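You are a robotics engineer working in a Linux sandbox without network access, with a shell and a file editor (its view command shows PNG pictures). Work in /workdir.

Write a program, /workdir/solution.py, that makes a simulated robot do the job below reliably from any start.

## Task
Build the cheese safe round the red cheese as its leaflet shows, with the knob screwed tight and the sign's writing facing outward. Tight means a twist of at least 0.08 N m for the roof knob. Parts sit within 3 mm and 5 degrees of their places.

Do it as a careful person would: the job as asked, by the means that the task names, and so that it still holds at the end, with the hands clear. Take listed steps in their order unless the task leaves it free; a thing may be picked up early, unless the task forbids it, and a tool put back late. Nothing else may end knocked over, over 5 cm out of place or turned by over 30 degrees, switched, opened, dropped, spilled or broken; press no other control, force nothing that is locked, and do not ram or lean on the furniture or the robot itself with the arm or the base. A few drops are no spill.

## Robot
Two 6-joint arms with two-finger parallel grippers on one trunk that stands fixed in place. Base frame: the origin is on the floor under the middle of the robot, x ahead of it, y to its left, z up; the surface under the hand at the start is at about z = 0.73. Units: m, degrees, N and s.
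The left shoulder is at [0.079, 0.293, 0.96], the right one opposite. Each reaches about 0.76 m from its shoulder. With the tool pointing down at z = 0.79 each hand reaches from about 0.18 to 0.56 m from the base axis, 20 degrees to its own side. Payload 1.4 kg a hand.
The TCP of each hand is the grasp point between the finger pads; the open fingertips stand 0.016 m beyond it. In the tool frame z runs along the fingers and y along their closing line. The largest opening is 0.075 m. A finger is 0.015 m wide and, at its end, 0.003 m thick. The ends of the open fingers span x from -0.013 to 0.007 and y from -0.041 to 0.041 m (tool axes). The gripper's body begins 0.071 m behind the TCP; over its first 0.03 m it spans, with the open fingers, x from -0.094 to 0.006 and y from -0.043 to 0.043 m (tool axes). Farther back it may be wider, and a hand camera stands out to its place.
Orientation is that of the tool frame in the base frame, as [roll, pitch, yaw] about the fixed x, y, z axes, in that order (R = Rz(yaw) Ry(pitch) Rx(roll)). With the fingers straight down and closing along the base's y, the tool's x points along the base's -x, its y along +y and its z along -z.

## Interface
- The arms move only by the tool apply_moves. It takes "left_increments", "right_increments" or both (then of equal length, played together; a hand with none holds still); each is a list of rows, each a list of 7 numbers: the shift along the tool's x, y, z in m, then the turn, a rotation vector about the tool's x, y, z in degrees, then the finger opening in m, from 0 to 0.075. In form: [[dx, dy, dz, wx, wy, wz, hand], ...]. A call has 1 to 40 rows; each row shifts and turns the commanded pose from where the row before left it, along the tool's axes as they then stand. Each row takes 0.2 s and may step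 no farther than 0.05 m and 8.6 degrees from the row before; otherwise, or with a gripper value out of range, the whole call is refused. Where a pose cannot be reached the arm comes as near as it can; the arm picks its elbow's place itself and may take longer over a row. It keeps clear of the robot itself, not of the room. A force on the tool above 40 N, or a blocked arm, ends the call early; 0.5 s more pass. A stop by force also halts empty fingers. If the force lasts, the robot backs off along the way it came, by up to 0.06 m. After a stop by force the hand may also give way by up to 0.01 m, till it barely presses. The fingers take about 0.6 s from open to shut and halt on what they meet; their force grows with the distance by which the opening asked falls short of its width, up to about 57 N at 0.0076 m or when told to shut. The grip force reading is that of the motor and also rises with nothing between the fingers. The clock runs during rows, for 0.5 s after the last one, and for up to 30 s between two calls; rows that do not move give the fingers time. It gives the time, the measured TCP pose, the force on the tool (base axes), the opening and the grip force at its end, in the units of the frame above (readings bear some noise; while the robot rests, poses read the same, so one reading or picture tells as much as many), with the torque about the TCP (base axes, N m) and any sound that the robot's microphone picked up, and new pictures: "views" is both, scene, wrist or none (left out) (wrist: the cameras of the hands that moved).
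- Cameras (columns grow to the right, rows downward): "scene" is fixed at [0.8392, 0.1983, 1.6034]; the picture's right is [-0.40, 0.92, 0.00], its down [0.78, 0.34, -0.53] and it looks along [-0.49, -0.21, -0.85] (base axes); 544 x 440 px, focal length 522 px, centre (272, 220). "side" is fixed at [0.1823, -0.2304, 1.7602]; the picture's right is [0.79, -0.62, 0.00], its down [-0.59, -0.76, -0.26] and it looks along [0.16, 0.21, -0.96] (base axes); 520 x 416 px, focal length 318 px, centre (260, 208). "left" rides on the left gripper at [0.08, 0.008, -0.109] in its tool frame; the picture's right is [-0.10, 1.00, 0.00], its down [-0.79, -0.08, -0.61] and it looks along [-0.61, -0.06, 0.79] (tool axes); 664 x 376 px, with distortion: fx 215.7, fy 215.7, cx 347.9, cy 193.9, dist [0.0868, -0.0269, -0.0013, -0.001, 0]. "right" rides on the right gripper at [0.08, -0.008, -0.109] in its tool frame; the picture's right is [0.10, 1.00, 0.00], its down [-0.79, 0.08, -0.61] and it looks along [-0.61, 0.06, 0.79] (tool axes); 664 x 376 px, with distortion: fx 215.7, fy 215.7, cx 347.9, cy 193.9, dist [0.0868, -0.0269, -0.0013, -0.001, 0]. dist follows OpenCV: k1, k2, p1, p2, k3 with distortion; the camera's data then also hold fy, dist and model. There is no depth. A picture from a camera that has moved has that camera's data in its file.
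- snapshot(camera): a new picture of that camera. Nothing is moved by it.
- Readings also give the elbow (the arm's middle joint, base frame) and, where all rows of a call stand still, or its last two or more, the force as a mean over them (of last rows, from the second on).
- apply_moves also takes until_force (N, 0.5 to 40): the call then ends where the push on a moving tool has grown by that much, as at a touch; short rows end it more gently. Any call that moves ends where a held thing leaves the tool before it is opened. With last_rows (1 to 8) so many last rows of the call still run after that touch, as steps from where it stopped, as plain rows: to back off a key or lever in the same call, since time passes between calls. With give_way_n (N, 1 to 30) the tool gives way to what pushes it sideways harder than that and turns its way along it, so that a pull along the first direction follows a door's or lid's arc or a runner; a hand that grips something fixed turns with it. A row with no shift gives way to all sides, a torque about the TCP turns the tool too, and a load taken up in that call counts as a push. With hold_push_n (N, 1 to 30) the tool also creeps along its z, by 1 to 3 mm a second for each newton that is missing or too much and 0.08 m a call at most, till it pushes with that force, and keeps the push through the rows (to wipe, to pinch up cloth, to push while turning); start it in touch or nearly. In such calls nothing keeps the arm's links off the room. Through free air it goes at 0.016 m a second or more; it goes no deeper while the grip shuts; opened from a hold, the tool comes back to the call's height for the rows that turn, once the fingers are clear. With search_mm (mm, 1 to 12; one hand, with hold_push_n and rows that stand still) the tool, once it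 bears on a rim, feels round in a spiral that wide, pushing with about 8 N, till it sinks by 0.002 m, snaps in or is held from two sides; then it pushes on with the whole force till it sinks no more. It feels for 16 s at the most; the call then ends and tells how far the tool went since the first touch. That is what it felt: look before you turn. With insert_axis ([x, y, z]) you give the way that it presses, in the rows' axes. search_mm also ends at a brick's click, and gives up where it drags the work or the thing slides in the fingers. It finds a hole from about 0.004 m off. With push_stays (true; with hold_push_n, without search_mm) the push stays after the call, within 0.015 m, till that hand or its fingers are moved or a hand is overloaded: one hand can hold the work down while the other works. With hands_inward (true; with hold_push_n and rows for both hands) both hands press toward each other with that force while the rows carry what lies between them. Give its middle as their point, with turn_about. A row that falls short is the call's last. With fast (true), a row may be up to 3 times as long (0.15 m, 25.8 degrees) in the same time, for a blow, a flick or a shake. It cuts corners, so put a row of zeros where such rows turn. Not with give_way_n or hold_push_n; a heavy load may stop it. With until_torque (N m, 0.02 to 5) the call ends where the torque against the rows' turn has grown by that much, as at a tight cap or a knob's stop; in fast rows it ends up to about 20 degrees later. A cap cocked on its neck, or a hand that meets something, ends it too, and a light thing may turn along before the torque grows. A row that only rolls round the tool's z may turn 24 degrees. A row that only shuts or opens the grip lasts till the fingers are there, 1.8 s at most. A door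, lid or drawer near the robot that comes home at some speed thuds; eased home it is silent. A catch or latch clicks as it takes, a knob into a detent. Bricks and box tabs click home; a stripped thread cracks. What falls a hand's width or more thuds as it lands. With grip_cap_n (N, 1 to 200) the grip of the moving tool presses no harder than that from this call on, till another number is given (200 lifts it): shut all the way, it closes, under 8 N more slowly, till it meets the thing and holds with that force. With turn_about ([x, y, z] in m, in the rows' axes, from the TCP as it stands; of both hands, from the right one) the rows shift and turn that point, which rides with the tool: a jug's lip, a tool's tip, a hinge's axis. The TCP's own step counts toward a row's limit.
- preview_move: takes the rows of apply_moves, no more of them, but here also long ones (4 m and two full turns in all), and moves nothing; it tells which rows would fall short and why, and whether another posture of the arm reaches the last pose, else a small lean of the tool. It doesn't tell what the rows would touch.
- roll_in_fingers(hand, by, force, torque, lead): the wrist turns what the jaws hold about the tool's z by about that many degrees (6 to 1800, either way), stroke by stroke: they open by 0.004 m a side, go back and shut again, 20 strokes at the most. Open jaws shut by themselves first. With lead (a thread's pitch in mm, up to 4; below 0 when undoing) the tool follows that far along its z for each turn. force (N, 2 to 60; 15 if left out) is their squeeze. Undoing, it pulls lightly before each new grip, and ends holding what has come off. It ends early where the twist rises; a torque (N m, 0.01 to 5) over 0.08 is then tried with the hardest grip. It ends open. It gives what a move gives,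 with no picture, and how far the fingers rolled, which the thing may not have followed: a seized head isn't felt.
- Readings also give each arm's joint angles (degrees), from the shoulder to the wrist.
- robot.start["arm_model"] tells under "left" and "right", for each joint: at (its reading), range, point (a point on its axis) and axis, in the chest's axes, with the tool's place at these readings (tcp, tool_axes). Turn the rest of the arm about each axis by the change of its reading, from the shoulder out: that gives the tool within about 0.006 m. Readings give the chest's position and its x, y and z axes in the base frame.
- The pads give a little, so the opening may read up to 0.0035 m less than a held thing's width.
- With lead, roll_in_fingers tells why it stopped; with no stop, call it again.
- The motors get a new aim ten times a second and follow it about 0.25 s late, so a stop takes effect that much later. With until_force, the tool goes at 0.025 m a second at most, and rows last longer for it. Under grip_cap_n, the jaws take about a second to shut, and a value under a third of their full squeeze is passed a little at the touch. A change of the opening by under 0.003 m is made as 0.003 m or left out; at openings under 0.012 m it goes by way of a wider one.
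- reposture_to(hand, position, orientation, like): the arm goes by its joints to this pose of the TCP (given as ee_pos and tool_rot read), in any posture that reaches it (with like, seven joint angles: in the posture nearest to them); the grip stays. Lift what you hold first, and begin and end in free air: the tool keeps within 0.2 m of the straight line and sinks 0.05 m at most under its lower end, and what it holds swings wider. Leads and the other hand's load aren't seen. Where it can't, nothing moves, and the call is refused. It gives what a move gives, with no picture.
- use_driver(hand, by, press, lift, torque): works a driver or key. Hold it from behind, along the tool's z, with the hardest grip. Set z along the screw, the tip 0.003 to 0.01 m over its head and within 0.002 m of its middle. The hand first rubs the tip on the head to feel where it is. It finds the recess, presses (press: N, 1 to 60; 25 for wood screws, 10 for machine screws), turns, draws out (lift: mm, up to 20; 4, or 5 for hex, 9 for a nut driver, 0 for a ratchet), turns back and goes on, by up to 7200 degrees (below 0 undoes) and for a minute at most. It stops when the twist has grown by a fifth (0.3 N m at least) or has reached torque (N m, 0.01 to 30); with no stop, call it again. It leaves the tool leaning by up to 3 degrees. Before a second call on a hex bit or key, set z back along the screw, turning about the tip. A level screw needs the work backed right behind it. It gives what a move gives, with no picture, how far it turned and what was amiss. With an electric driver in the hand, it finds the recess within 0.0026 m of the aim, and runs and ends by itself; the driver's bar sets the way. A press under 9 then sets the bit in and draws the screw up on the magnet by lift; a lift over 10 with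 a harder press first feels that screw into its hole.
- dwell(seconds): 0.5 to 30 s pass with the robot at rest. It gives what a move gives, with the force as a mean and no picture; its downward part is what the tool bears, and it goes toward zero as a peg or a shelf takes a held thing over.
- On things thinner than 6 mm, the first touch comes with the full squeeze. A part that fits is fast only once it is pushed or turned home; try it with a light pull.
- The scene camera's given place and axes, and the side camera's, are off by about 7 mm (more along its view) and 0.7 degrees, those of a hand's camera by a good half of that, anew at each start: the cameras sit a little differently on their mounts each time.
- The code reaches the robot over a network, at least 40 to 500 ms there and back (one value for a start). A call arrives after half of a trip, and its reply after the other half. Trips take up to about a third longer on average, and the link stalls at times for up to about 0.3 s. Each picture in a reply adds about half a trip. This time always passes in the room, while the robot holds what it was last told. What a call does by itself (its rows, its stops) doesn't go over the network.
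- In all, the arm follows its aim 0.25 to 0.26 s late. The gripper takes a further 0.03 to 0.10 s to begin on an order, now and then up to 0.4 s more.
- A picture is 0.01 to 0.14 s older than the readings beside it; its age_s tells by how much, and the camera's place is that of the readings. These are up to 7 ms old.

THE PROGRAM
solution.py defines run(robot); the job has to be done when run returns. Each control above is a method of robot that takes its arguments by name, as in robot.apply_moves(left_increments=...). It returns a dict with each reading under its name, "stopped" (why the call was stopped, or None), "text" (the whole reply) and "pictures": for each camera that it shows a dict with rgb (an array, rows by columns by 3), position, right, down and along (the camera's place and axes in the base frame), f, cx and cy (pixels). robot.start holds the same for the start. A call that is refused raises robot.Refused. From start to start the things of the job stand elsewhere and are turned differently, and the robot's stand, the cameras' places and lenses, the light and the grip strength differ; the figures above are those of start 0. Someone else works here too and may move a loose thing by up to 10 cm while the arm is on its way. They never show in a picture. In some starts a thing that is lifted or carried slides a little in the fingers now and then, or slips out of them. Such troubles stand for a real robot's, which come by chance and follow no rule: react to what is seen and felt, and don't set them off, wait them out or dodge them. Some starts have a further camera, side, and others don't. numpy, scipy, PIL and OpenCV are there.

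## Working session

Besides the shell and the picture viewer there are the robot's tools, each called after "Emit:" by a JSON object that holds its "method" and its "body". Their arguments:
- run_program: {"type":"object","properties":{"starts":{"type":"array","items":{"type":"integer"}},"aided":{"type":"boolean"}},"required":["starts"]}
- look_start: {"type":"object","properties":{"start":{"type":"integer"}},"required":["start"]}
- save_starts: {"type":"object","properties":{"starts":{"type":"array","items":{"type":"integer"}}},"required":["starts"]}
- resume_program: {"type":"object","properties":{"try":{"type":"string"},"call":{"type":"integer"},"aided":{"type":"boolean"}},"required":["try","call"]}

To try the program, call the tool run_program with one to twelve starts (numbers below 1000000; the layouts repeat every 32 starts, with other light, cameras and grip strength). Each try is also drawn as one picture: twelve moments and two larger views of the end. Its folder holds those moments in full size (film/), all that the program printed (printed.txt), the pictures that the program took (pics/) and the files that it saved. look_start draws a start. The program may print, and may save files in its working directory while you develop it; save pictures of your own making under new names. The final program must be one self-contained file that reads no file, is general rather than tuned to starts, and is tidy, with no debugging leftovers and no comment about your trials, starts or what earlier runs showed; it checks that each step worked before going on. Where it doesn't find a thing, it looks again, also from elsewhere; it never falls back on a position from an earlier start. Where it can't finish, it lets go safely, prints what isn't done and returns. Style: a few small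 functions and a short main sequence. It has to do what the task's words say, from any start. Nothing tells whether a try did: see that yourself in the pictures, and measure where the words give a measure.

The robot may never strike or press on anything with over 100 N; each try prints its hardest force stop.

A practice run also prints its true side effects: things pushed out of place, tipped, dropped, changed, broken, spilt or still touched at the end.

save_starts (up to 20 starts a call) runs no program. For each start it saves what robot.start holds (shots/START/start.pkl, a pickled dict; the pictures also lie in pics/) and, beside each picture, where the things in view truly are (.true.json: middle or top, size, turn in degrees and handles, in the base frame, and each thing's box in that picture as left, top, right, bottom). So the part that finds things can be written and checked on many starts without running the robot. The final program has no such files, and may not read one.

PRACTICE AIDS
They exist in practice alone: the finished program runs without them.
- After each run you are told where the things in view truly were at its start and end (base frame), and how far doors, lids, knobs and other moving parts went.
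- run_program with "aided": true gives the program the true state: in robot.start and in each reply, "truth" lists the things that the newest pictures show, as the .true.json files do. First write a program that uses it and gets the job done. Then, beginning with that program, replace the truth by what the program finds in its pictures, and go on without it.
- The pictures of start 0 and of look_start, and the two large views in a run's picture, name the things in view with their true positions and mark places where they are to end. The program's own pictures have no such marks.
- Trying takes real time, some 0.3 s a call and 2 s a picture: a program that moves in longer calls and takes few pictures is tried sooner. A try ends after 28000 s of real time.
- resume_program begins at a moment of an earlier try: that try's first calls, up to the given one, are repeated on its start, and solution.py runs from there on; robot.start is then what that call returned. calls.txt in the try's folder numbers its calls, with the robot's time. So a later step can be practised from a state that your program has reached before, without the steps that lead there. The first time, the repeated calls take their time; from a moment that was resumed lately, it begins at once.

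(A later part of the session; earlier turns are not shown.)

```bash
cd /workdir && cat src/c_vision.py src/d_arm.py
```

```text
# ---------------------------------------------------------------- pictures

def tint(rgb):
    """Redness, yellowness and brightness, as logarithms."""
    log = np.log(rgb + 12)
    return np.stack([log[..., 0] - log[..., 1], log[..., 1] - log[..., 2], log.mean(-1)], -1)


class View:
    """A hand camera's picture, with the camera's pose in the board frame."""

    def __init__(self, picture, camera):
        self.rgb, self.camera = np.asarray(picture['rgb'], np.float32), camera
        self.f, self.lens = picture['f'], picture['dist']
        self.centre = np.array([picture['cx'], picture['cy']]) - .4

    def project(self, points):
        x, y = np.moveaxis(points[..., :2] / np.maximum(points[..., 2:], .1), -1, 0)
        k1, k2, p1, p2 = self.lens[:4]
        r = np.minimum(x * x + y * y, 3)
        gain = 1 + k1 * r + k2 * r * r + 2 * p1 * y + 2 * p2 * x
        return np.stack([x * gain + p2 * r, y * gain + p1 * r], -1) * self.f + self.centre

    def pixels(self, points):
        return self.project(apply(inv(self.camera), points))

    def rays(self, pixels):
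        ways = np.concatenate([(pixels - self.centre) / self.f, np.ones_like(pixels[..., :1])], -1)
        for _ in range(8):
            ways[..., :2] += (pixels - self.project(ways)) / self.f * .9
        return unit(ways) @ self.camera[:3, :3].T

    def shows(self, pixels):
        size = np.array(self.rgb.shape[1::-1])
        return ((pixels > 3) & (pixels < size - 4)).all(-1) & (norm(pixels - self.centre, axis=-1) < 1.6 * self.f)


def sample(image, pixels):
    return cv2.remap(image, pixels.astype(np.float32), None, cv2.INTER_LINEAR, borderMode=cv2.BORDER_REPLICATE)


def edge_points(view, solids, T, spacing):
    """Points and directions, in the board frame, along the outlines and creases that face the camera."""
    eye = apply(inv(T), view.camera[:3, 3])
    ends = []
    for solid in solids:
        a, b, f, g = solid.edges.T
        front = solid.normals @ eye > solid.offsets
        seen = (front[f] != front[g]) | (front[f] & ((solid.normals[f] * solid.normals[g]).sum(1) < .6))
        ends.append(np.hstack([solid.corners[a[seen]], solid.corners[b[seen]]]))
    a, b = np.hsplit(np.vstack(ends), 2)
    lengths = np.minimum(norm(b - a, axis=1) / norm((a + b) / 2 - eye, axis=1) * view.f / spacing, 60)
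    marks = np.arange(.5, lengths.sum())
    i = np.searchsorted(np.cumsum(lengths), marks)
    share = (np.cumsum(lengths)[i] - marks) / lengths[i]
    return apply(T, a[i] + share[:, None] * (b - a)[i]), unit(b - a)[i] @ T[:3, :3].T


class Edges:
    """The clearly visible edge points of the tracked shapes, and the picture's edges across each of them."""

    def __init__(self, view, tracked, others, spacing):
        points, ways = map(np.vstack, zip(*[edge_points(view, *shape, spacing) for shape in tracked]))
        keep = view.shows(view.pixels(points))
        points, ways = points[keep], ways[keep]
        pixels, eye = view.pixels(points), view.camera[:3, 3]
        along, far = view.pixels(points + ways * .1) - pixels, norm(points - eye, axis=1)
        across = unit(along) @ [[0, 1], [-1, 0]]
        probes = pixels + np.array([-2.2, -.4, .4, 2.2])[:, None, None] * across
        depth, which, normal, colour = [a.reshape(4, len(points), *a.shape[1:])
                                        for a in cast(tracked + others, eye, view.rays(probes.reshape(-1, 2)))]
        steps = norm(np.diff(tint(colour), axis=0), axis=-1)
        same = (abs(np.diff(normal, axis=0)).sum(-1) < .6) & (abs(np.diff(colour, axis=0)).sum(-1) < 25) | (steps < .2 * steps[1])
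        grazing = 1 / np.clip(3 * abs((normal[1:3] * unit(points - eye)).sum(-1)), .4, 1)
        own = (abs(depth[1:3] - far) < 4 * grazing) & (which[1:3] < len(tracked))
        keep = same[0] & ~same[1] & same[2] & own.any(0) & (depth.min(0) > .93 * far) & (depth[1:3] > far - 3 * grazing).all(0)
        keep &= norm(along, axis=1) > .025 * view.f / far
        self.view, self.points, self.pixels, self.across = view, points[keep], pixels[keep], across[keep]
        self.contrast = (tint(colour[3]) - tint(colour[0]))[keep]
        self.slack = ([.1, .14, .35] + .35 * abs(self.contrast) + .08 * abs(self.contrast[:, :1])) \
            * np.where((which >= 0).all(0)[keep, None], 1, [3, 3, 2.5])

    def scan(self, reach):
        """Scores every brightness or colour step within reach (pixels) by its likeness to the one expected."""
        offsets = np.arange(-reach - 3, reach + 3.1, .5)
        line = self.pixels[:, None] + offsets[:, None] * self.across[:, None]
        along = (self.across @ [[0, 1], [-1, 0]])[:, None]
        rgb = gaussian_filter1d(sum(sample(self.view.rgb, line + k * along) for k in (-1, 0, 1)) / 3, 1.2, axis=1)
        contrast = tint(rgb[:, 9:-1]) - tint(rgb[:, 1:-9])
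        like = np.exp(-.5 * (((contrast - self.contrast[:, None]) / self.slack[:, None]) ** 2).sum(-1))
        steep = norm(rgb[:, 5:-3] - rgb[:, 3:-5], axis=-1)
        before, here, after = steep[:, :-2], steep[:, 1:-1], steep[:, 2:]
        self.offsets = offsets[5:-5]
        self.found = self.offsets + .12 * np.sign(contrast[..., 2]) \
            + np.clip(.25 * (before - after) / np.minimum(before - 2 * here + after, -1e-6), -.5, .5)
        self.score = (here >= before) * (here > after) * like * here ** 2 / (here ** 2 + 36) * self.view.shows(line[:, 5:-5])

    def shifts(self, move):
        return ((self.view.pixels(apply(move, self.points)) - self.pixels) * self.across).sum(1)

    def match(self, expected, width):
        weights = self.score * np.exp(-.5 * ((self.found - expected[:, None]) / width) ** 2)
        best = np.arange(len(weights)), weights.argmax(1)
        return self.found[best] - expected, weights[best]

    def search(self, J, reach):
        """The step, in standard deviations, at which most points meet a likely edge."""
        rows = np.arange(len(J))

        def score(steps, stage):
            width = max(reach / 5 * .7 ** stage, .8)
            soft = np.minimum(gaussian_filter1d(self.score, 2 * width, axis=1, mode='constant') * 5 * width, 1)
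            columns = np.clip(np.rint((steps @ J.T - self.offsets[0]) * 2).astype(int), 0, soft.shape[1] - 1)
            return soft[rows, columns].mean(1) - .003 * (steps ** 2).sum(1)
        return best_of(score, J.shape[1], 5, 1200)


def best_of(score, size, stages, count):
    """Maximises score(steps, stage) by drawing ever closer round the best steps."""
    draw = np.random.default_rng(0)
    best, middle, shape = np.zeros(size), np.zeros(size), np.eye(size)
    for stage in range(stages):
        steps = np.vstack([best, middle + draw.standard_normal((count, size)) @ shape.T])
        top = steps[np.argsort(-score(steps, stage))[:40]]
        best, middle = top[0], (top[0] + top.mean(0)) / 2
        shape = np.linalg.cholesky(np.atleast_2d(np.cov(top.T)) * 1.4 + 1e-6 * np.eye(size))
    return best


class Fit:
    """Moves the tracked shapes, by a twist in the given frame, till their edges lie on the picture's.

    doubt is the twist's covariance, or its six standard deviations. Gives the twist, the move in the
    board frame, the information that the picture holds on the twist, and the mean match (0 to 1).
    """

    def __init__(self, view, tracked, others, frame, doubt, spacing=4):
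        root = np.diag(doubt) if np.ndim(doubt) == 1 else np.linalg.cholesky(doubt)
        back = inv(frame)
        x, self.match, self.count, self.information = np.zeros(6), 0, 0, np.zeros((6, 6))

        def move(x):
            return frame @ twist(root @ x) @ back
        for stage, widths in enumerate(((3, 2.5, 2), (2, 1.5, 1.2, 1), (1, 1, 1))):
            edges = Edges(view, [(solids, move(x) @ T) for solids, T in tracked], others, spacing)
            if len(edges.points) < 10:
                self.match = 0
                break
            undo = inv(move(x))
            J = slope(lambda y: edges.shifts(move(y) @ undo), x, [1e-3] * 6)
            reach = int(np.clip(2.5 * np.percentile(norm(J, axis=1), 80), 4, (30, 6, 4)[stage]))
            edges.scan(reach)
            step = edges.search(J, reach) if stage == 0 and reach > 4 else np.zeros(6)
            for width in widths:
                miss, weights = edges.match(J @ step, width)
                self.match, self.count = np.minimum(weights / .4, 1).mean(), len(weights)
                weights = 2 * weights / (1 + (2 * miss / width) ** 2)
                H = J.T @ (weights[:, None] * J)
                step = step + np.linalg.solve(H + np.eye(6), J.T @ (weights * miss) - x - step)
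            x = x + step
            self.information = inv(root).T @ H @ inv(root)
        self.twist, self.move, self.surprise = root @ x, move(x), norm(x)
        self.doubt = inv(self.information + inv(root @ root.T))


# ---------------------------------------------------------------- arms

class Arm:
    """One arm with a running estimate of its errors: where the board lies from its foot (6), the offsets
    of its joints (6), their play (6), their sag under gravity (6) and the camera's seat on the hand (6)."""

    BOARD, OFFSET, PLAY, SAG, SEAT = [slice(k, k + 6) for k in range(0, 30, 6)]
    STIFFNESS = np.array([80, 80, 80, 10, 10, 10]) * 1000
    BORNE = np.triu(np.tile([0, 12.7, 9.8, 4.4, 3.9, 7.4], (6, 1)))
    PLAY_SIZE = np.radians([.12, .08, .08, .12, .12, .2])
    BALLS, RADII = np.array([[90, 0, -121], [-40, 0, -180], [-32, 0, -48]]), np.array([32, 48, 76])

    def __init__(self, robot, side):
        self.robot, self.side, self.held = robot, side, None
        self.sign = 1 if side == 'left' else -1
        model, used = robot.start['arm_model'][side], [0, 1, 3, 4, 5, 6]
        chest = np.array(robot.start['chest position']) * 1000
        self.zero, self.limits = np.radians(model['at'])[used], np.radians(model['range'])[used]
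        self.limits[2, 0] = np.radians(18)
        self.axes, self.pivots = unit(np.array(model['axis'])[used]), np.array(model['point'])[used] * 1000 + chest
        spins = np.cross(np.eye(3), self.axes[:, None])
        self.screws = np.pad(np.concatenate([spins, -spins @ self.pivots[..., None]], 2), ((0, 0), (0, 1), (0, 0)))
        self.home = pose(Rotation.from_matrix(np.transpose(model['tool_axes'])).as_matrix(),
                         np.array(model['tcp']) * 1000 + chest)
        along = unit(np.array([-.6091, -.0597 * self.sign, .7909]))
        down = unit(np.cross(along, [-.0985 * self.sign, .995, 0]))
        self.mount = pose(np.c_[np.cross(down, along), down, along], [80.1, 8 * self.sign, -109.2])
        self.board = at(500, -30, 730)
        self.errors = np.zeros(30)
        self.errors[self.SAG] = np.radians([0, .06, .1, .4, .2, 0])
        self.doubt = np.diag(np.r_[spread([60, 80, 6], [1, 1, 5]), np.radians([1, 1.5, 1.5, 2.5, 2, 3.5]), self.PLAY_SIZE,
                                   np.radians([.001, .03, .05, .2, .15, .001]), spread([2.5, 2.5, 4], .25)] ** 2)
        self.q = self.zero
        self.take(robot.start)
        self.command, self.in_step, self.opening = self.reading, True, 75

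    def take(self, reply):
        """Takes in a reply's readings; the play is forgotten as the joints move."""
        self.reply, side = reply, self.side
        self.reading = pose(Rotation.from_euler('xyz', reply[side + '_tool_rot'], degrees=True).as_matrix(),
                            np.array(reply[side + '_ee_pos']) * 1000)
        self.width, self.force = reply[side + '_grip_width'] * 1000, np.array(reply[side + '_contact_force'])
        q = self.settle(self.chain, self.reading, np.radians(reply[side + '_joint angles'])[[0, 1, 3, 4, 5, 6]])
        kept = np.ones(30)
        kept[self.PLAY] = .9 * np.exp(-abs(q - self.q) / .2)
        self.errors, self.doubt, self.q = self.errors * kept, self.doubt * np.outer(kept, kept), q
        self.doubt[self.PLAY, self.PLAY] += np.diag((1 - kept[self.PLAY] ** 2) * self.PLAY_SIZE ** 2)
        if self.held:
            self.held.pose = self.tool() @ self.held.grip

    def chain(self, q):
        """The tool's pose at these joint angles, its Jacobian and the joints' places."""
        angles = (q - self.zero)[:, None, None]
        turns = np.eye(4) + np.sin(angles) * self.screws + (1 - np.cos(angles)) * self.screws @ self.screws
        links = np.array(list(accumulate(turns, np.matmul)))
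        axes, pivots = (links[:, :3, :3] @ np.stack([self.axes, self.pivots], -1)).transpose(2, 0, 1)
        T, pivots = links[-1] @ self.home, pivots + links[:, :3, 3]
        return T, np.hstack([cross(axes, T[:3, 3] - pivots), axes]).T, pivots

    def true_chain(self, q, errors=None):
        """As chain, with the errors put in and in the board frame."""
        e = self.errors if errors is None else errors
        T, J, p = self.chain(q)
        middles = np.array([p[0], (p[1] + p[2]) / 2, (p[2] + p[3]) / 2, p[3], p[4], p[5] + 40 * T[:3, 2]])
        levers = (self.BORNE[..., None] * (middles - p[:, None])).sum(1)
        torque = (cross(levers, DOWN / 1000) * J[3:].T).sum(1)
        T, J, p = self.chain(q + e[self.OFFSET] + e[self.PLAY] + e[self.SAG] * torque)
        back = inv(self.board @ twist(e[self.BOARD]))
        return back @ T, (back[:3, :3] @ J.reshape(2, 3, 6)).reshape(6, 6), apply(back, p)

    @staticmethod
    def settle(chain, goal, q):
        """Joint angles near q at which chain gives the goal, or None."""
        scale = spread(1, 300 * 57.3)
        for _ in range(30):
            T, J, _ = chain(q)
            miss, J = gap(T, goal) * scale, J * scale[:, None]
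            if abs(miss).max() < .01:
                return q
            step = np.linalg.solve(J.T @ J + 4 * np.eye(6), J.T @ miss)
            q = q + step * min(1, .4 / abs(step).max())
        return None

    def margin(self, q):
        """The least of the joints' margins (degrees) and of the room (mm) between the hand and the trunk's beam."""
        x, _, z = apply(self.chain(q)[0], self.BALLS).T
        beam = np.hypot(np.maximum(x - 143, 0), np.maximum(abs(z - 822) - 26, 0)) - self.RADII
        return min(np.degrees(np.minimum(q - self.limits[:, 0], self.limits[:, 1] - q).min()), beam.min())

    def joints_for(self, goal, margin=1):
        """Joint angles that truly put the tool at the goal, with this margin to spare, or None."""
        to = (self.board @ goal)[:2, 3] - self.pivots[0, :2]
        bearing = -self.sign * np.arctan2(to[1], to[0])
        q = self.settle(self.true_chain, goal, np.r_[bearing, np.radians([35, 80, 45, 90, 0])])
        return q if q is not None and self.margin(q) > margin else None

    def ease(self, goal):
        """The margin with the tool at the goal; below 0 out of reach."""
        q = self.joints_for(goal, 0)
        return -1 if q is None else self.margin(q)

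    def within_reach(self, goal):
        """The goal, leaned, turned and drawn toward the shoulder as far as needed to reach it, or None."""
        out = unit((goal[:3, 3] - self.shoulder()) * [1, 1, 0])
        way = gap(goal, aim(goal[:3, 3] - 90 * out, np.degrees(np.arctan2(out[1], out[0])), 60))
        eased = (nudged(goal, way * k / 16) for k in range(17))
        return next((T for T in eased if self.joints_for(T, 2) is not None), None)

    def shoulder(self):
        return self.true_chain(self.q)[2][1]

    def tool(self):
        return self.true_chain(self.q)[0]

    def camera(self, errors=None):
        e = self.errors if errors is None else errors
        return self.true_chain(self.q, e)[0] @ self.mount @ twist(e[self.SEAT])

    def aimed(self):
        """Where the command would truly put the tool."""
        q = self.settle(self.chain, self.command, self.q)
        return self.true_chain(q - self.bend(q))[0]

    def bend(self, q, force=(0, 0, 0), point=(0, 0, 0)):
        """How far the soft joints must be commanded beyond q to bear the load and push with this force at that point."""
        T, J, _ = self.true_chain(q)
        wrench = np.r_[force, np.cross(point - T[:3, 3], force)]
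        if self.held:
            lifting = [0, 0, self.held.weight]
            wrench = wrench + np.r_[lifting, np.cross(T[:3, :3] @ self.held.grip[:3, 3], lifting)]
        return J.T @ wrench / self.STIFFNESS

    def shape(self):
        return hand_shape(round(self.width, 1)), self.tool()

    def expect(self, place):
        """How a twist of place(errors) depends on the errors, and that twist's covariance."""
        back = inv(place(self.errors))
        J = slope(lambda e: untwist(back @ place(e)), self.errors, [1e-5] * 30)
        return J, J @ self.doubt @ J.T

    def learn(self, place, seen, information):
        """Kalman step: place(errors) was seen to be this pose."""
        errors, noise = self.errors, inv(information + np.diag(spread(300, 90) ** -2)) + np.diag(spread(.1, .03) ** 2)
        for _ in range(3):
            J = slope(lambda e: untwist(inv(seen) @ place(e)), errors, [1e-5] * 30)
            gain = self.doubt @ J.T @ inv(J @ self.doubt @ J.T + noise)
            errors = self.errors + gain @ (J @ (errors - self.errors) - untwist(inv(seen) @ place(errors)))
        doubt = self.doubt - gain @ J @ self.doubt
        self.errors, self.doubt = errors, (doubt + doubt.T) / 2
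        if self.held:
            self.held.pose = self.tool() @ self.held.grip

    def play(self, commands, **options):
        """Runs through commanded poses, 0.2 s each."""
        commands = [T for start, end in zip([self.command] + commands, commands) for T in line(start, end, 45, 8.3)]
        for first in range(0, len(commands), 40):
            rows = []
            for T in commands[first:first + 40]:
                step = untwist(inv(self.command) @ T)
                shift, turn = step[:3].round(1), np.degrees(step[3:]).round(2)
                rows.append([*(shift / 1000).tolist(), *turn.tolist(), float(self.opening) / 1000])
                self.command = self.command @ twist(np.r_[shift, np.radians(turn)])
            self.take(self.robot.apply_moves(**{self.side + '_increments': rows}, **options))
            if self.reply['stopped'] or 'out of reach' in self.reply['text']:
                self.command, self.in_step = self.reading, False
                raise Stopped('the %s arm was stopped' % self.side)

    def route(self, goals, pace):
        """Commanded poses from goal to goal, evenly in the joints, about pace mm apart."""
        commands, q = [], self.settle(self.chain, self.command, self.q)
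        for goal in goals:
            end = self.joints_for(goal, 0)
            if end is None:
                raise Failed('the %s arm cannot reach' % self.side)
            end = end + self.bend(end)
            way = gap(self.chain(q)[0], self.chain(end)[0])
            count = int(max(norm(way[:3]) / pace, np.degrees(max(norm(way[3:]), abs(end - q).max())) / min(6, pace / 2))) + 1
            commands += [self.chain(q + (end - q) * k / count)[0] for k in range(1, count + 1)]
            q = end
        return commands

    def move(self, *goals, pace=25, **options):
        self.play(self.route(goals, pace), **options)

    def slide(self, goal, pace=8, **options):
        """Moves in a straight line."""
        start = self.aimed()
        way = gap(start, goal)
        count = int(norm(way[:3]) / 15) + 1
        self.move(*[nudged(start, way * k / count) for k in range(1, count + 1)], pace=pace, **options)

    def fingers(self, opening, **options):
        self.opening = opening
        self.play([self.command] * 3, **options)

    def shake_out(self, command):
        """Commands that swing ever less round this one, which frees the joints from their friction."""
        q = self.settle(self.chain, command, self.q)
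        return [self.chain(q + np.radians([.6, .9, .6, -.7, .8, .8]) * (-.8) ** k)[0] for k in range(8)] + [command]

    def steady(self):
        """Comes to rest at the command, in free air; after a stop this tells where the robot's command lies."""
        self.play(self.shake_out(self.command))
        expected = self.chain(self.q + self.bend(self.q))[0]
        if not self.in_step or norm(gap(self.command, expected)[:3]) > 3:
            self.command, self.in_step = expected, True

    def correct(self, goal):
        """Takes out, in free air, what is left between the tool and the goal."""
        aim_at = nudged(self.aimed(), gap(self.tool(), goal))
        self.play(self.shake_out(self.route([aim_at], 25)[-1]))

    def pressing(self, goal, force=(0, 0, 0), point=(0, 0, 0)):
        """The command under which the tool stays at the goal while it pushes with this force at that point."""
        q = self.joints_for(goal, -2)
        if q is None:
            raise Failed('the %s arm cannot reach' % self.side)
        return self.chain(np.clip(q + self.bend(q, force, point), *(self.limits + np.radians([1, -1])).T))[0]


def line(start, end, pace, turn=None):
    """Poses from start (left out) to end, at most pace mm and turn degrees apart."""
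    way = gap(start, end)
    count = int(max(norm(way[:3]) / pace, np.degrees(norm(way[3:])) / (turn or pace / 2.5))) + 1
    return [nudged(start, way * k / count) for k in range(1, count + 1)]
```

```bash
cd /workdir && cat src/a_geom.py src/b_kit.py
```

```text
"""Builds the cheese safe: dish, cheese, posts, screens, roof, knob and sign, in the leaflet's order.

Lengths are in mm. The board frame has its origin on the table under the middle of the base's ring,
x away from the robot and z up. The hand cameras are located by fitting the edges of a model of the
kit to their pictures, and every fit also refines a model of that arm's errors.
"""
from functools import lru_cache
from itertools import accumulate

import cv2
import numpy as np
from numpy.linalg import inv, norm
from scipy.ndimage import gaussian_filter1d
from scipy.spatial.transform import Rotation


class Failed(Exception):
    """A step could not be done."""


class Stopped(Failed):
    """The robot ended a move early."""


class Awkward(Failed):
    """No grip takes a part from where it lies to where it is wanted."""


# ---------------------------------------------------------------- poses

DOWN = np.array([0, 0, -1.])


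def pose(turn=np.eye(3), place=(0, 0, 0)):
    T = np.eye(4)
    T[:3, :3], T[:3, 3] = turn, place
    return T


def twist(x):
    return pose(cv2.Rodrigues(np.array(x[3:], float))[0], x[:3])


def untwist(T):
    return np.r_[T[:3, 3], Rotation.from_matrix(T[:3, :3]).as_rotvec()]


def at(x=0, y=0, z=0, yaw=0):
    return twist([x, y, z, 0, 0, np.radians(yaw)])


def aim(place, heading=0, lean=0):
    """Tool pose with the fingers leaning from straight down toward the heading."""
    return at(*place, heading) @ tipped(180 - lean)


def gap(A, B):
    """Shift and turn, in the common axes, that take pose A to pose B."""
    return np.r_[B[:3, 3] - A[:3, 3], Rotation.from_matrix(B[:3, :3] @ A[:3, :3].T).as_rotvec()]


def nudged(T, step):
    return pose(twist(step)[:3, :3] @ T[:3, :3], T[:3, 3] + step[:3])


def raised(T, height):
    return at(z=height) @ T


def tipped(angle):
    return twist([0, 0, 0, 0, np.radians(angle), 0])


def tilt(T):
    return np.degrees(np.arccos(np.clip(T[2, 2], -1, 1)))


def heading_of(tool):
    return np.degrees(np.arctan2(-tool[0, 1], tool[1, 1]))


def apply(T, points):
    return np.asarray(points) @ T[:3, :3].T + T[:3, 3]


def cross(a, b):
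    return a[..., [1, 2, 0]] * b[..., [2, 0, 1]] - a[..., [2, 0, 1]] * b[..., [1, 2, 0]]


def unit(v):
    return v / np.maximum(norm(v, axis=-1, keepdims=True), 1e-12)


def slope(f, x, steps):
    """Jacobian of f at x by forward differences."""
    here = f(x)
    return np.stack([(f(x + d) - here) / d.sum() for d in np.diag(steps)], -1)


def spread(shift, turn):
    """Six standard deviations from those of the shift (mm) and the turn (degrees)."""
    return np.r_[np.ones(3) * shift, np.ones(3) * np.radians(turn)]


# ---------------------------------------------------------------- shapes

class Solid:
    """Convex solid between two polygons. edges: 'all', 'top' or 'none' of them show in pictures."""

    def __init__(self, low, high, colour, edges='all'):
        low, high = np.array(low, float), np.array(high, float)
        n = len(low)
        k = np.arange(n)
        after = (k + 1) % n
        self.corners, self.colour = np.vstack([low, high]), np.array(colour, float)
        self.middle = self.corners.mean(0)
        self.radius = norm(self.corners - self.middle, axis=1).max()
        normals = np.vstack([np.cross(high[after] - low, high - low[after]),
                             np.cross(low, low[after]).sum(0), np.cross(high, high[after]).sum(0)])
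        faces = np.vstack([(low + high + low[after] + high[after]) / 4, low.mean(0), high.mean(0)])
        self.normals = unit(normals * np.sign(((faces - self.middle) * normals).sum(1))[:, None])
        self.offsets = (self.normals * faces).sum(1)
        table = np.r_[np.c_[k + n, after + n, k, 0 * k + n + 1], np.c_[k, after, k, 0 * k + n],
                      np.c_[after, after + n, k, after]]
        self.edges = table[:{'all': None, 'top': n, 'none': 0}[edges]]
        self.outline = np.vstack([np.linspace(a, b, int(norm(b - a) / 6) + 2) for a, b in self.corners[table[::1 + n // 8, :2]]])


def box(x0, x1, y0, y1, z0, z1, colour, edges='all'):
    outline = [(x0, y0), (x1, y0), (x1, y1), (x0, y1)]
    return Solid([(*p, z0) for p in outline], [(*p, z1) for p in outline], colour, edges)


def block(x, y, half_x, half_y, z0, z1, colour, edges='all'):
    return box(x - half_x, x + half_x, y - half_y, y + half_y, z0, z1, colour, edges)


def drum(r0, r1, z0, z1, colour, x=0, y=0, edges='all'):
    n = 32 if r0 > 8 else 16
    a = np.arange(n) * 2 * np.pi / n
    ring = np.c_[np.cos(a), np.sin(a), 0 * a] * (1 + (np.pi / n) ** 2 / 3)
    return Solid(ring * r0 + [x, y, z0], ring * r1 + [x, y, z1], colour, edges)


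def cast(scene, eye, rays):
    """First hits of rays on a list of (solids, pose): distance, index in the list, normal, colour."""
    count = len(rays)
    depth, which = np.full(count, np.inf), np.full(count, -1)
    normal, colour = np.zeros((count, 3)), np.tile(UNKNOWN, (count, 1))
    for index, (solids, T) in enumerate(scene):
        start, ways = apply(inv(T), eye), rays @ T[:3, :3]
        for solid in solids:
            to = solid.middle - start
            along = ways @ to
            i = np.flatnonzero((to @ to - along ** 2 < solid.radius ** 2) & (along - solid.radius < depth))
            if not len(i):
                continue
            rate = ways[i] @ solid.normals.T + 1e-12
            cut = (solid.offsets - solid.normals @ start) / rate
            entries = np.where(rate < 0, cut, -np.inf)
            entry = entries.max(1)
            hit = (entry > 30) & (entry < np.minimum(depth[i], np.where(rate > 0, cut, np.inf).min(1)))
            i = i[hit]
            depth[i], which[i], colour[i] = entry[hit], index, solid.colour
            normal[i] = solid.normals[entries[hit].argmax(1)] @ T[:3, :3].T
    return depth, which, normal, colour * (.72 + .28 * np.clip(normal[:, 2:], -.5, 1)) ** 1.3


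def clearance(ours, theirs, least=25):
    """Distance between two lists of (solids, pose), if it is under least; below 0 where they cut each other."""
    for scene, other in ((ours, theirs), (theirs, ours)):
        points = np.vstack([apply(T, solid.outline) for solids, T in other for solid in solids])
        low, high = points.min(0), points.max(0)
        for solids, T in scene:
            for solid in solids:
                middle, reach = apply(T, solid.middle), solid.radius + max(least, 0)
                if norm(middle - np.clip(middle, low, high)) < reach:
                    near = points[((points - middle) ** 2).sum(1) < reach ** 2] - T[:3, 3]
                    least = (near @ (T[:3, :3] @ solid.normals.T) - solid.offsets).max(1).min(initial=least)
    return least

# ---------------------------------------------------------------- the kit

GREEN, WALNUT, PINE, LIME = (92, 130, 92), (128, 85, 65), (200, 150, 90), (215, 210, 195)
CHINA, WAX, SLATE, STEEL = (215, 213, 208), (150, 50, 44), (60, 60, 64), (170, 170, 170)
TABLE, HOLE, MESH, UNKNOWN = (200, 168, 120), (30, 20, 15), (120, 105, 85), (170., 155., 135.)
GROOVE = (100, 72, 38)

BOARD_TOP, BASE_TOP, POST_LENGTH, TENON, PITCH = 10, 34, 95, 15, 62
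POST_TOP = BASE_TOP + POST_LENGTH
CORNERS = [(1, -1), (1, 1), (-1, -1), (-1, 1)]

BENCH = [box(-240, 500, -550, 700, -20, 0, TABLE, 'none'), box(-207.4, 116.8, -317.2, 341.7, 0, 10, GREEN),
         block(70.1, 220, 18, 105, 10, 27.8, PINE), block(-101, 252, 86, 65, 10, 30, PINE),
         block(-175, 117, 10, 32, 10, 22, PINE)]
BASE = [box(-101, 80, -80, 80, 10, 34, WALNUT), drum(43.5, 43.5, 34, 39, WALNUT),
        block(-89, 0, 3.2, 27, 33, 34.05, HOLE, 'top'),
        *[block(PITCH * a, PITCH * b, 7.5, 7.5, 33, 34.05, HOLE, 'top') for a, b in CORNERS]]
DISH = [drum(36.5, 38, 0, 20, CHINA), drum(33.8, 33.8, 19, 20.05, (160, 158, 154), edges='top')]
CHEESE = [drum(28, 28, 6, 36.5, WAX), drum(23, 28, 0, 6, WAX), drum(28, 23, 36.5, 42, WAX)]
POST = [box(-12, 6, -12, 6, 0, 95, PINE), box(6, 12, -12, -4.2, 0, 95, PINE), box(-12, -4.2, 6, 12, 0, 95, PINE),
        box(4.2, 12, 4.2, 12, 0, 95, PINE), drum(4, 4, 95, 101.5, PINE, -1, -1), block(0, 0, 7, 7, -15, 0, PINE),
        box(6, 11.7, -4.2, 4.2, 0, 94, GROOVE, 'none'), box(-4.2, 4.2, 6, 11.7, 0, 94, GROOVE, 'none')]
SCREEN = [block(0, 0, 3.5, 55, 80.5, 94, LIME), block(0, 0, 3.5, 55, 0, 13.5, LIME),
          block(0, -48.2, 3.5, 6.8, 13.5, 80.5, LIME), block(0, 48.2, 3.5, 6.8, 13.5, 80.5, LIME),
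          block(0, 0, .4, 42, 13, 81, MESH, 'none')]
ROOF = [block(0, 0, 80, 80, 0, 12, WALNUT), drum(2.5, 2.5, 12, 25, STEEL),
        *[drum(4.8, 4.8, 11, 12.05, HOLE, 63 * a, 63 * b, 'top') for a, b in CORNERS]]
KNOB = [drum(9, 9.5, 0, 17, PINE), drum(16, 16, 17, 26, PINE), drum(16, 12, 26, 30, PINE)]
SIGN = [block(0, 0, 2.5, 26, 0, 46, SLATE)]

# Sections of a finger in the tool frame: z, back x, front x, inner y, outer y.
FINGER = [(16, -4.2, 5.2, 0, 2.6), (9, -12.1, 5.6, 0, 4), (-9.4, -27.6, 5.1, .5, 7.3),
          (-51.9, -65.4, 6, 3.3, 23.9), (-63, -70, 7.5, 1.8, 23.7)]
PALM = [box(-94, 8, -50, 50, -101, -60, SLATE, 'none'), drum(32, 32, -230, -101, SLATE, -44, 0, 'none'),
        box(77, 100, -19, 19, -131, -108, SLATE, 'none'), box(-20, 80, -12, 12, -128, -116, SLATE, 'none')]


@lru_cache(None)
def hand_shape(opening):
    solids = list(PALM)
    for side in (-1, 1):
        cuts = [[(x, side * (opening / 2 + y), z) for x, y in ((back, inner), (front, inner), (front, outer), (back, outer))]
                for z, back, front, inner, outer in FINGER]
        solids += [Solid(a, b, SLATE) for a, b in zip(cuts, cuts[1:])]
    return solids


class Part:
    """A thing on the bench. While held, pose follows the hand by grip; a landmark helps to locate the cameras.

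    weight and squeeze are in N; rests are the ways in which it can lie, and wobble is how far (degrees) off them.
    """

    def __init__(self, name, solids, place=None, weight=0, squeeze=200, rests=(at(),), wobble=2):
        self.name, self.solids, self.pose, self.weight, self.squeeze = name, solids, place, weight, squeeze
        self.rests, self.wobble, self.landmark = rests, wobble, place is not None
        self.corners = np.vstack([solid.corners for solid in solids])
        self.middle = (self.corners.min(0) + self.corners.max(0)) / 2
        self.grip = self.doubt = None

    def resting(self, turn, x, y, z):
        """Its pose, turned like this, with its middle over x, y and its lowest point at z."""
        return at(*[x, y] - apply(turn, self.middle)[:2], z - apply(turn, self.corners)[:, 2].min()) @ turn
```

```bash
cd /workdir && cat src/e_bench.py src/f_hands.py
```

```text
# ---------------------------------------------------------------- looking

GRIPPED, SLID = spread([1, .5, 1], [.5, .7, .7]), spread([3, .7, 3], [.7, 4, 1])


class Bench:
    """The arms, and what is known of the things on the table."""

    def __init__(self, robot):
        self.robot = robot
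        self.left, self.right = self.arms = Arm(robot, 'left'), Arm(robot, 'right')
        self.board, self.base = Part('board', BENCH, at()), Part('base', BASE, at())
        self.posts = [Part('post', POST, at(70, 133 + 58 * k, 28, yaw), .3) for k, yaw in enumerate((180, -90, 0, -90))]
        self.screens = [Part('screen', SCREEN, at(-32 - 46 * k, 252, 13), .2) for k in range(4)]
        self.roof, self.sign = Part('roof', ROOF, at(30, -218, 21.4), 1.8), Part('sign', SIGN, at(-175, 117, 12), .3)
        self.dish = Part('dish', DISH, weight=.6, wobble=3)
        self.cheese = Part('cheese', CHEESE, weight=1, squeeze=4.5, wobble=8)
        self.knob = Part('knob', KNOB, weight=.1, squeeze=20, rests=[at(), tipped(69)])
        self.parts = [self.board, self.base, self.dish, self.cheese, *self.posts, *self.screens, self.roof, self.knob, self.sign]
        self.safe = [self.base]

    def other(self, arm):
        return self.right if arm is self.left else self.left

    def nearest(self, part):
        """The arms, that with the nearer shoulder first."""
        return sorted(self.arms, key=lambda arm: norm(arm.shoulder() - part.pose[:3, 3]))

    def shapes(self, test=lambda part: True):
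        return [(part.solids, part.pose) for part in self.parts if part.pose is not None and test(part)]

    def hands(self):
        return [arm.shape() for arm in self.arms]

    def all_but(self, *parts):
        return self.hands() + self.shapes(lambda p: p not in parts)

    def picture(self, arm):
        return View(self.robot.snapshot(camera=arm.side)['pictures'][arm.side], arm.camera())

    def look(self, arm, view=None):
        """Takes a picture and finds the camera's true pose in it from the landmarks."""
        view = view or self.picture(arm)
        marks, others = self.shapes(lambda p: p.landmark), self.shapes(lambda p: not p.landmark) + self.hands()
        doubt = arm.expect(arm.camera)[1] + np.diag(spread(.7, .2) ** 2)
        fit = Fit(view, marks, others, view.camera, doubt * 2)
        view.located = fit.match > .3 and fit.count > 60
        if view.located:
            arm.learn(arm.camera, view.camera @ inv(twist(fit.twist)), fit.information)
        view.camera = arm.camera()
        return view

    def seat_camera(self, arm, view):
        """Finds from the fingers' outline how the camera sits on the hand."""
        def seat(errors):
            return arm.mount @ twist(errors[arm.SEAT])
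        view.camera = arm.camera()
        fit = Fit(view, [arm.shape()], [], view.camera, arm.expect(seat)[1] + np.diag(spread(.5, .05) ** 2), 3)
        if fit.match > .35:
            arm.learn(seat, seat(arm.errors) @ inv(twist(fit.twist)), fit.information / 4)
        view.camera = arm.camera()

    def find_board(self, arm):
        """Roughly, by its green; then by its edges. Tells whether it was found."""
        view = self.picture(arm)
        self.seat_camera(arm, view)
        colour = tint(cv2.blur(view.rgb, (3, 3)))
        green = np.where((colour[..., 0] < -.06) & (colour[..., 1] > .08), 1, -1).astype(np.float32)
        grid = np.mgrid[:len(green):4, :green.shape[1]:4][::-1].transpose(1, 2, 0).astype(float)
        hidden = cast(self.hands(), view.camera[:3, 3], view.rays(grid.reshape(-1, 2)))[1].reshape(grid.shape[:2]) >= 0
        green *= cv2.resize((~hidden & view.shows(grid)).astype(np.float32), green.shape[::-1])
        spots = np.mgrid[-255:165:12, -380:400:12, 10:11].reshape(3, -1).T
        seen = cast(self.shapes(), view.camera[:3, 3], unit(spots - view.camera[:3, 3]))[3]
        expected = np.where(seen[:, 1] > seen[:, 0], 1, -.6)
        local, root = apply(inv(view.camera), spots), np.linalg.cholesky(arm.expect(arm.camera)[1])

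        def score(steps, stage):
            twists = steps @ root.T
            points = (local - twists[:, None, :3]) @ Rotation.from_rotvec(twists[:, 3:]).as_matrix()
            soft = cv2.GaussianBlur(green, (0, 0), 1 + 10 * .7 ** stage)
            values = cv2.remap(soft, view.project(points).astype(np.float32), None, cv2.INTER_LINEAR)
            return (values * expected).mean(1) - .001 * (steps ** 2).sum(1)
        view.camera = view.camera @ twist(root @ best_of(score, 6, 12, 500))
        pivot = pose(place=(-50, 0, 10))
        fit = Fit(view, self.shapes(), [(arm.shape()[0], view.camera @ inv(arm.camera()) @ arm.tool())], pivot, spread(5, 1.5))
        if fit.match > .42 and fit.count > 200:
            arm.learn(arm.camera, inv(fit.move) @ view.camera, np.diag(spread(1.5, .3) ** -2))
            view.camera = arm.camera()
            return self.look(arm, view).located
        return False

    def patches(self, view, part):
        """The likeliest places on the table where the picture shows the part's colour, each with its strength."""
        spots = np.mgrid[-260:140:3, -480:480:3, 0:1][..., 0].transpose(1, 2, 0) + [0, 0, 10 + .6 * np.ptp(part.corners, axis=0).min()]
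        pixels, eye, own = view.pixels(spots), view.camera[:3, 3], tint(part.solids[0].colour)
        _, which, _, known = [a.reshape(*spots.shape[:2], -1) for a in cast(self.all_but(part), eye, unit(spots.reshape(-1, 3) - eye))]
        seen, colour = view.shows(pixels) & ~np.isin(which[..., 0], (0, 1)), tint(sample(view.rgb, pixels))
        board = colour[seen & (known == GREEN).all(-1)]
        if len(board) < 100:
            return
        miss = (colour - np.median(board, 0) - .85 * (own - tint(np.array(GREEN)))) / [.05 + .2 * own[0], .06, .4]
        like = np.exp(-.5 * (miss ** 2).sum(-1)) * seen * (norm((tint(known) - own)[..., :2], axis=-1) > .1)
        size = max(solid.radius for solid in part.solids) / 6
        blobs = cv2.GaussianBlur(like, (0, 0), size) - cv2.GaussianBlur(like, (0, 0), 3 * size)
        for _ in range(3):
            k = np.unravel_index(blobs.argmax(), blobs.shape)
            if blobs[k] > .15:
                yield spots[k], blobs[k]
            blobs[norm(spots - spots[k], axis=-1) < 12 * size] = 0

    def supports(self, part, x, y):
        """The heights of what lies under this place or just beside it."""
        scene = self.shapes(lambda p: p is not part)
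        return {round(500 - cast(scene, np.array([x + d, y + d, 500]), DOWN[None])[0].clip(0, 500)[0]) for d in (-6, 6)}

    def search(self, view, part):
        """Searches the whole picture for a loose part. Tells whether it was found."""
        turns = [at(yaw=yaw) @ rest for rest in part.rests for yaw in range(0, 360 if tilt(rest) else 1, 30)]
        best, most, others = None, .8, self.all_but(part)
        for spot, strength in self.patches(view, part):
            for z in self.supports(part, *spot[:2]):
                for turn in turns:
                    guess = part.resting(turn, *spot[:2], z)
                    doubt = spread([7, 7, .4 * part.wobble], [part.wobble, part.wobble, 12])
                    fit = Fit(view, [(part.solids, guess)], others, at(*spot), doubt, 2)
                    merit = fit.match * fit.count / (fit.count + 12) + strength - .04 * (tilt(turn) > 0)
                    if merit > most:
                        best, most = fit.move @ guess, merit
        if best is not None:
            part.pose, part.landmark = best, False
        log('search', part.name, 'merit %.2f' % most, best is not None and (best[:3, 3], tilt(best), off(part)))
        return best is not None

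    def refit(self, view, parts, doubt, least=.3):
        """Fits parts that move as one to a picture, by a twist about the first one's middle. Gives the fit, or None."""
        frame = at(*apply(parts[0].pose, parts[0].middle))
        fit = Fit(view, [(p.solids, p.pose) for p in parts], self.all_but(*parts), frame, doubt, 2.5)
        if fit.match < least:
            return None
        for part in parts:
            part.pose = fit.move @ part.pose
        return fit

    def sees(self, view, part):
        """Tells whether the part is still about where it was, and notes where exactly."""
        doubt = spread([1, 1, .3], .5) if part.landmark else spread([4, 4, 3], [part.wobble, part.wobble, 5])
        return self.refit(view, [part], doubt, .45) is not None

    def follow(self, view, arm, drops=()):
        """Fits what the arm holds to a picture, also where it has slid down in the fingers. Gives the match."""
        part, tool = arm.held, arm.tool()
        guesses = [(part.pose, part.doubt)] + [(raised(part.pose, -drop), SLID) for drop in drops]
        fits = [Fit(view, [(part.solids, T)], self.all_but(part), tool, doubt, 2.5) for T, doubt in guesses]
        k = np.argmax([fit.match - .04 * (k > 0) for k, fit in enumerate(fits)])
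        if fits[k].match > .4 and fits[k].count > 30:
            part.pose, part.doubt = fits[k].move @ guesses[k][0], fits[k].doubt + np.diag(GRIPPED ** 2) / 9
            part.grip = inv(tool) @ part.pose
        return fits[k].match

    def watch(self, arm, both=False):
        """Brings the poses of the safe and of what the arm holds up to date, by its own camera or by both."""
        view = self.look(arm)
        self.refit(view, self.safe, spread([.7, .7, .1], [.05, .05, .3]))
        match = self.follow(view, arm, (0, 6, 12, 18))
        if both:
            view = self.look(self.other(arm))
            fit = Fit(view, self.shapes(lambda p: p in self.safe), self.all_but(*self.safe), self.base.pose, spread(1, .3), 2.5)
            if fit.match > .3:
                view.camera = inv(fit.move) @ view.camera
                self.follow(view, arm)
        return match

    def room(self, arm, tool, opening=None, but=()):
        """How clear the hand, with what it holds, would be of the things on the table."""
        ours = [(hand_shape(round(arm.width if opening is None else opening)), tool)]
        if arm.held:
            ours.append((arm.held.solids, tool @ arm.held.grip))
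        return clearance(ours, self.shapes(lambda p: p is not arm.held and p not in but))

    def ways(self, arm, start, goal):
        """Lists of poses from the start to the goal: direct, then ever higher, then with the fingers drawn back first."""
        for back in (0, 14):
            for height in (0, 100, 140, 180, 220, 260, 300):
                up, down = ([arm.within_reach(raised(T, z - T[2, 3])) for z in np.arange(height, T[2, 3] + 10, -30)] + [T] * (back > 0)
                            for T in (start @ at(z=-back), goal @ at(z=-back)))
                yield [T for T in up[::-1] + down if T is not None and arm.ease(T) > 0] + [goal]

    def travel(self, arm, goal):
        """Goes to the goal by the first way that is clear of the things, the other hand and the trunk."""
        def room(q):
            tool = arm.true_chain(q)[0]
            apart = clearance([(arm.shape()[0], tool)], [self.other(arm).shape()], 60) - 40
            return min(self.room(arm, tool), apart, 15 if arm.margin(q) > -1 else -1)
        start, end = arm.settle(arm.chain, arm.command, arm.q), None if goal is None else arm.joints_for(goal, 0)
        if end is None:
            raise Failed('the %s arm cannot reach' % arm.side)
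        wanted = min(room(start), room(end)) - 2
        best, most = None, min(wanted, 4) - .1
        for way in self.ways(arm, arm.aimed(), goal):
            commands, q, least = arm.route(way, 32), start, wanted
            for command in commands:
                q = arm.settle(arm.chain, command, q)
                least = min(least, room(q))
                if least <= most:
                    break
            else:
                best, most = commands, least
                if least >= wanted:
                    break
        if best is None:
            raise Failed('no clear way for the %s arm' % arm.side)
        arm.play(best)


# ---------------------------------------------------------------- handling

SPIRAL = [(0, 0)] * 2 + [(.55 * k ** .5 * np.cos(2.4 * k), .55 * k ** .5 * np.sin(2.4 * k)) for k in range(2, 26)]
VIEWPOINTS = [(-190, -260), (-190, 130), (-190, -60), (-60, 190), (-60, -330), (-170, 300), (-40, -100), (-170, -400)]
ROUND = range(0, 360, 30)


def stand_by(bench, arm, *busy):
    """Puts the arm aside of these poses of the other hand, where its camera sees the safe."""
    x, y = bench.base.pose[:2, 3]
    aside = max([225] + [arm.sign * (T[1, 3] - y) + 200 for T in busy])
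    goal = arm.within_reach(aim((x - 40, y + arm.sign * aside, 160), -30 * arm.sign, 35))
    if goal is None or norm(gap(arm.tool(), goal)[:3]) > 35:
        arm.opening = 0
        bench.travel(arm, goal)


def locate(bench, part):
    """Finds a loose part: from where the hands are, then from elsewhere."""
    part.pose, part.landmark = None, False
    if any(bench.search(bench.look(arm), part) for arm in bench.arms):
        return
    for x, y in VIEWPOINTS:
        arm = bench.left if y > 0 else bench.right
        goal = arm.within_reach(aim((x, y, 210), 0, 5))
        if goal is not None:
            if norm(gap(bench.other(arm).tool(), goal)[:2]) < 220:
                stand_by(bench, bench.other(arm), goal)
            arm.opening = 75
            bench.travel(arm, goal)
            if bench.search(bench.look(arm), part):
                return
    raise Failed('the %s is not found' % part.name)


def best_grip(bench, arms, part, grips, seats, opening, rise):
    """The arm (rather the first), the tool pose in the part's frame and the seat that are easiest to reach and most clear."""
    known = {}

    def merit(arm, T, rise):
        key = arm.side, rise, (T.round(2) + 0).tobytes()
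        if key not in known:
            ease = min(arm.ease(T), arm.ease(raised(T, rise)))
            room = bench.room(arm, T, opening, [part]) if ease > 6 else -1
            known[key] = min(ease, 16) + 2 * min(room, 10) - .1 * abs(180 - tilt(T)) if room > 1.5 else -99
        return known[key]
    best, least = None, -99
    for arm in arms:
        for grip in grips:
            here = merit(arm, part.pose @ grip, 40)
            for seat in seats if here > least else ():
                there = merit(arm, seat @ grip, rise)
                both = min(here, there) + .01 * (here + there) - 1e-3 * np.degrees(norm(gap(part.pose, seat)[3:]))
                if both > least and there > -99:
                    best, least = (arm, grip, seat), both
        least += 8 * (best is not None)
    log('grip', part.name, *(best[0].side, best[1][:3, 3].round(), 'lean %.0f' % (180 - tilt(best[1])), 'head %.0f %.0f' % tuple(np.degrees(np.arctan2(-(T @ best[1])[0, 1], (T @ best[1])[1, 1])) for T in (part.pose, best[2])), 'merit %.0f' % (least - 8 * (len(arms) - list(arms).index(best[0])))) if best else ())
    return best


def close_in(bench, arm, goal, within=1.2):
    """Brings the tool to the goal in free air, and checks it in a picture."""
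    arm.slide(goal)
    arm.steady()
    view = bench.look(arm)
    if norm(gap(arm.tool(), goal)[:3]) > within:
        arm.correct(goal)
    return view


def pick(bench, arm, part, grip, width):
    """Grips the part, which is that wide, with the tool at this pose in its frame."""
    arm.opening = min(width + 20, 75)
    for _ in range(3):
        hover = raised(part.pose @ grip, 40)
        bench.travel(arm, hover)
        if not bench.sees(bench.look(arm), part):
            raise Failed('the %s is not where it was' % part.name)
        log('hover', part.name, show(gap(hover, raised(part.pose @ grip, 40))), off(part))
        if norm(gap(hover, part.pose @ grip)[:2]) < 5:
            break
    close_in(bench, arm, part.pose @ grip)
    arm.fingers(0, grip_cap_n=part.squeeze)
    log('gripped', part.name, arm.width)
    if not max(width - 4, 1) < arm.width < width + 4:
        raise Failed('the fingers missed the ' + part.name)
    bench.look(arm)
    arm.held, part.landmark, part.doubt, part.width = part, False, GRIPPED, arm.width
    part.grip = inv(arm.tool()) @ part.pose
    arm.slide(raised(arm.aimed(), 35), pace=6)
    bench.watch(arm)


def holding(arm, place, force=0):
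    """The command that keeps the held part at this pose while it presses down with that force."""
    return arm.pressing(place @ inv(arm.held.grip), force * DOWN, place[:3, 3])


def enter(bench, arm, host, seat, depth):
    """Hops round with the held part till it sinks into the mouth of its seat (in the host's frame), depth above it."""
    part = arm.held
    bench.travel(arm, raised(host.pose @ seat, depth + 14) @ inv(part.grip))
    for k, (x, y) in enumerate(SPIRAL):
        if k % 3 == 0:
            arm.play(line(arm.command, holding(arm, raised(host.pose @ seat, depth + 11)), 8))
            arm.steady()
            bench.watch(arm, both=True)
        mouth = host.pose @ at(x, y, depth) @ seat
        top, low, end = holding(arm, raised(mouth, 11)), holding(arm, raised(mouth, -3)), holding(arm, raised(mouth, -3), 1.5)
        arm.play(line(arm.command, top, 8) + arm.shake_out(top) + line(top, low, 3) + line(low, end, 4))
        log('hop', k, show(gap(mouth, part.pose)), off(part))
        if depth and part.pose[2, 3] > mouth[2, 3] - 3:
            circle = [holding(arm, at(3.5 * np.cos(a), 3.5 * np.sin(a), -3) @ mouth, 1) for a in np.arange(0, 10, .8)]
            arm.play(circle + [end])
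            log('hop stirred', k, show(gap(mouth, part.pose)))
        if not depth or part.pose[2, 3] < mouth[2, 3] - 3:
            return
    raise Failed('the %s does not go in' % part.name)


def press_home(arm, home, force):
    """Slides the held part down to this pose and presses it home."""
    way = [holding(arm, T, 2.5) for T in line(arm.held.pose, home, 5)]
    arm.play(line(arm.command, way[0], 5) + way[1:] + line(way[-1], holding(arm, home, force), 6))
    log('pressed', show(gap(home, arm.held.pose)), off(arm.held))
    arm.play(line(arm.command, holding(arm, home, 1), 10))


def let_go(arm, rise):
    arm.held = None
    arm.fingers(min(arm.width + 21, 75))
    arm.slide(raised(arm.tool(), rise))


def carry(bench, part, arms, grips, width, host, seats, depth=0):
    """Takes the part to the easiest of the seats, given in the host's frame and that deep. Gives the arm and the seat."""
    plan = best_grip(bench, arms, part, grips, [host.pose @ seat for seat in seats], min(width + 20, 75), depth + 16)
    if plan is None:
        raise Awkward('no way to hold the ' + part.name)
    arm, grip, home = plan
    seat = inv(host.pose) @ home
    stand_by(bench, bench.other(arm), part.pose @ grip, home @ grip)
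    pick(bench, arm, part, grip, width)
    enter(bench, arm, host, seat, depth)
    if depth:
        press_home(arm, host.pose @ seat, 5)
    let_go(arm, min(depth + 30, 40))
    return arm, seat


def settled(bench, arm, part, seat, within=2.5):
    """Tells whether the part is seen at its seat; it then counts as a piece of the safe."""
    view = bench.look(arm)
    bench.refit(view, bench.safe, spread([2, 2, .1], [.05, .05, 1]))
    part.pose = home = bench.base.pose @ seat
    fit = bench.refit(view, [part], spread([1.5, 1.5, 3], 1.5), .35)
    log('settled', part.name, fit and fit.match, show(gap(home, part.pose)), off(part))
    if fit and norm(fit.twist[:3]) < within and norm(fit.twist[3:]) < np.radians(3.5):
        part.landmark = True
        bench.safe.append(part)
        return True
    return False


def install(bench, part, arms, grips, width, seats, depth=0):
    """Fits a part to the safe and checks that it sits there."""
    if not part.landmark:
        locate(bench, part)
    arm, seat = carry(bench, part, arms, grips, width, bench.base, seats, depth)
    if not settled(bench, arm, part, seat):
        log('the %s is not seated' % part.name); part.landmark = True; bench.safe.append(part)
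```

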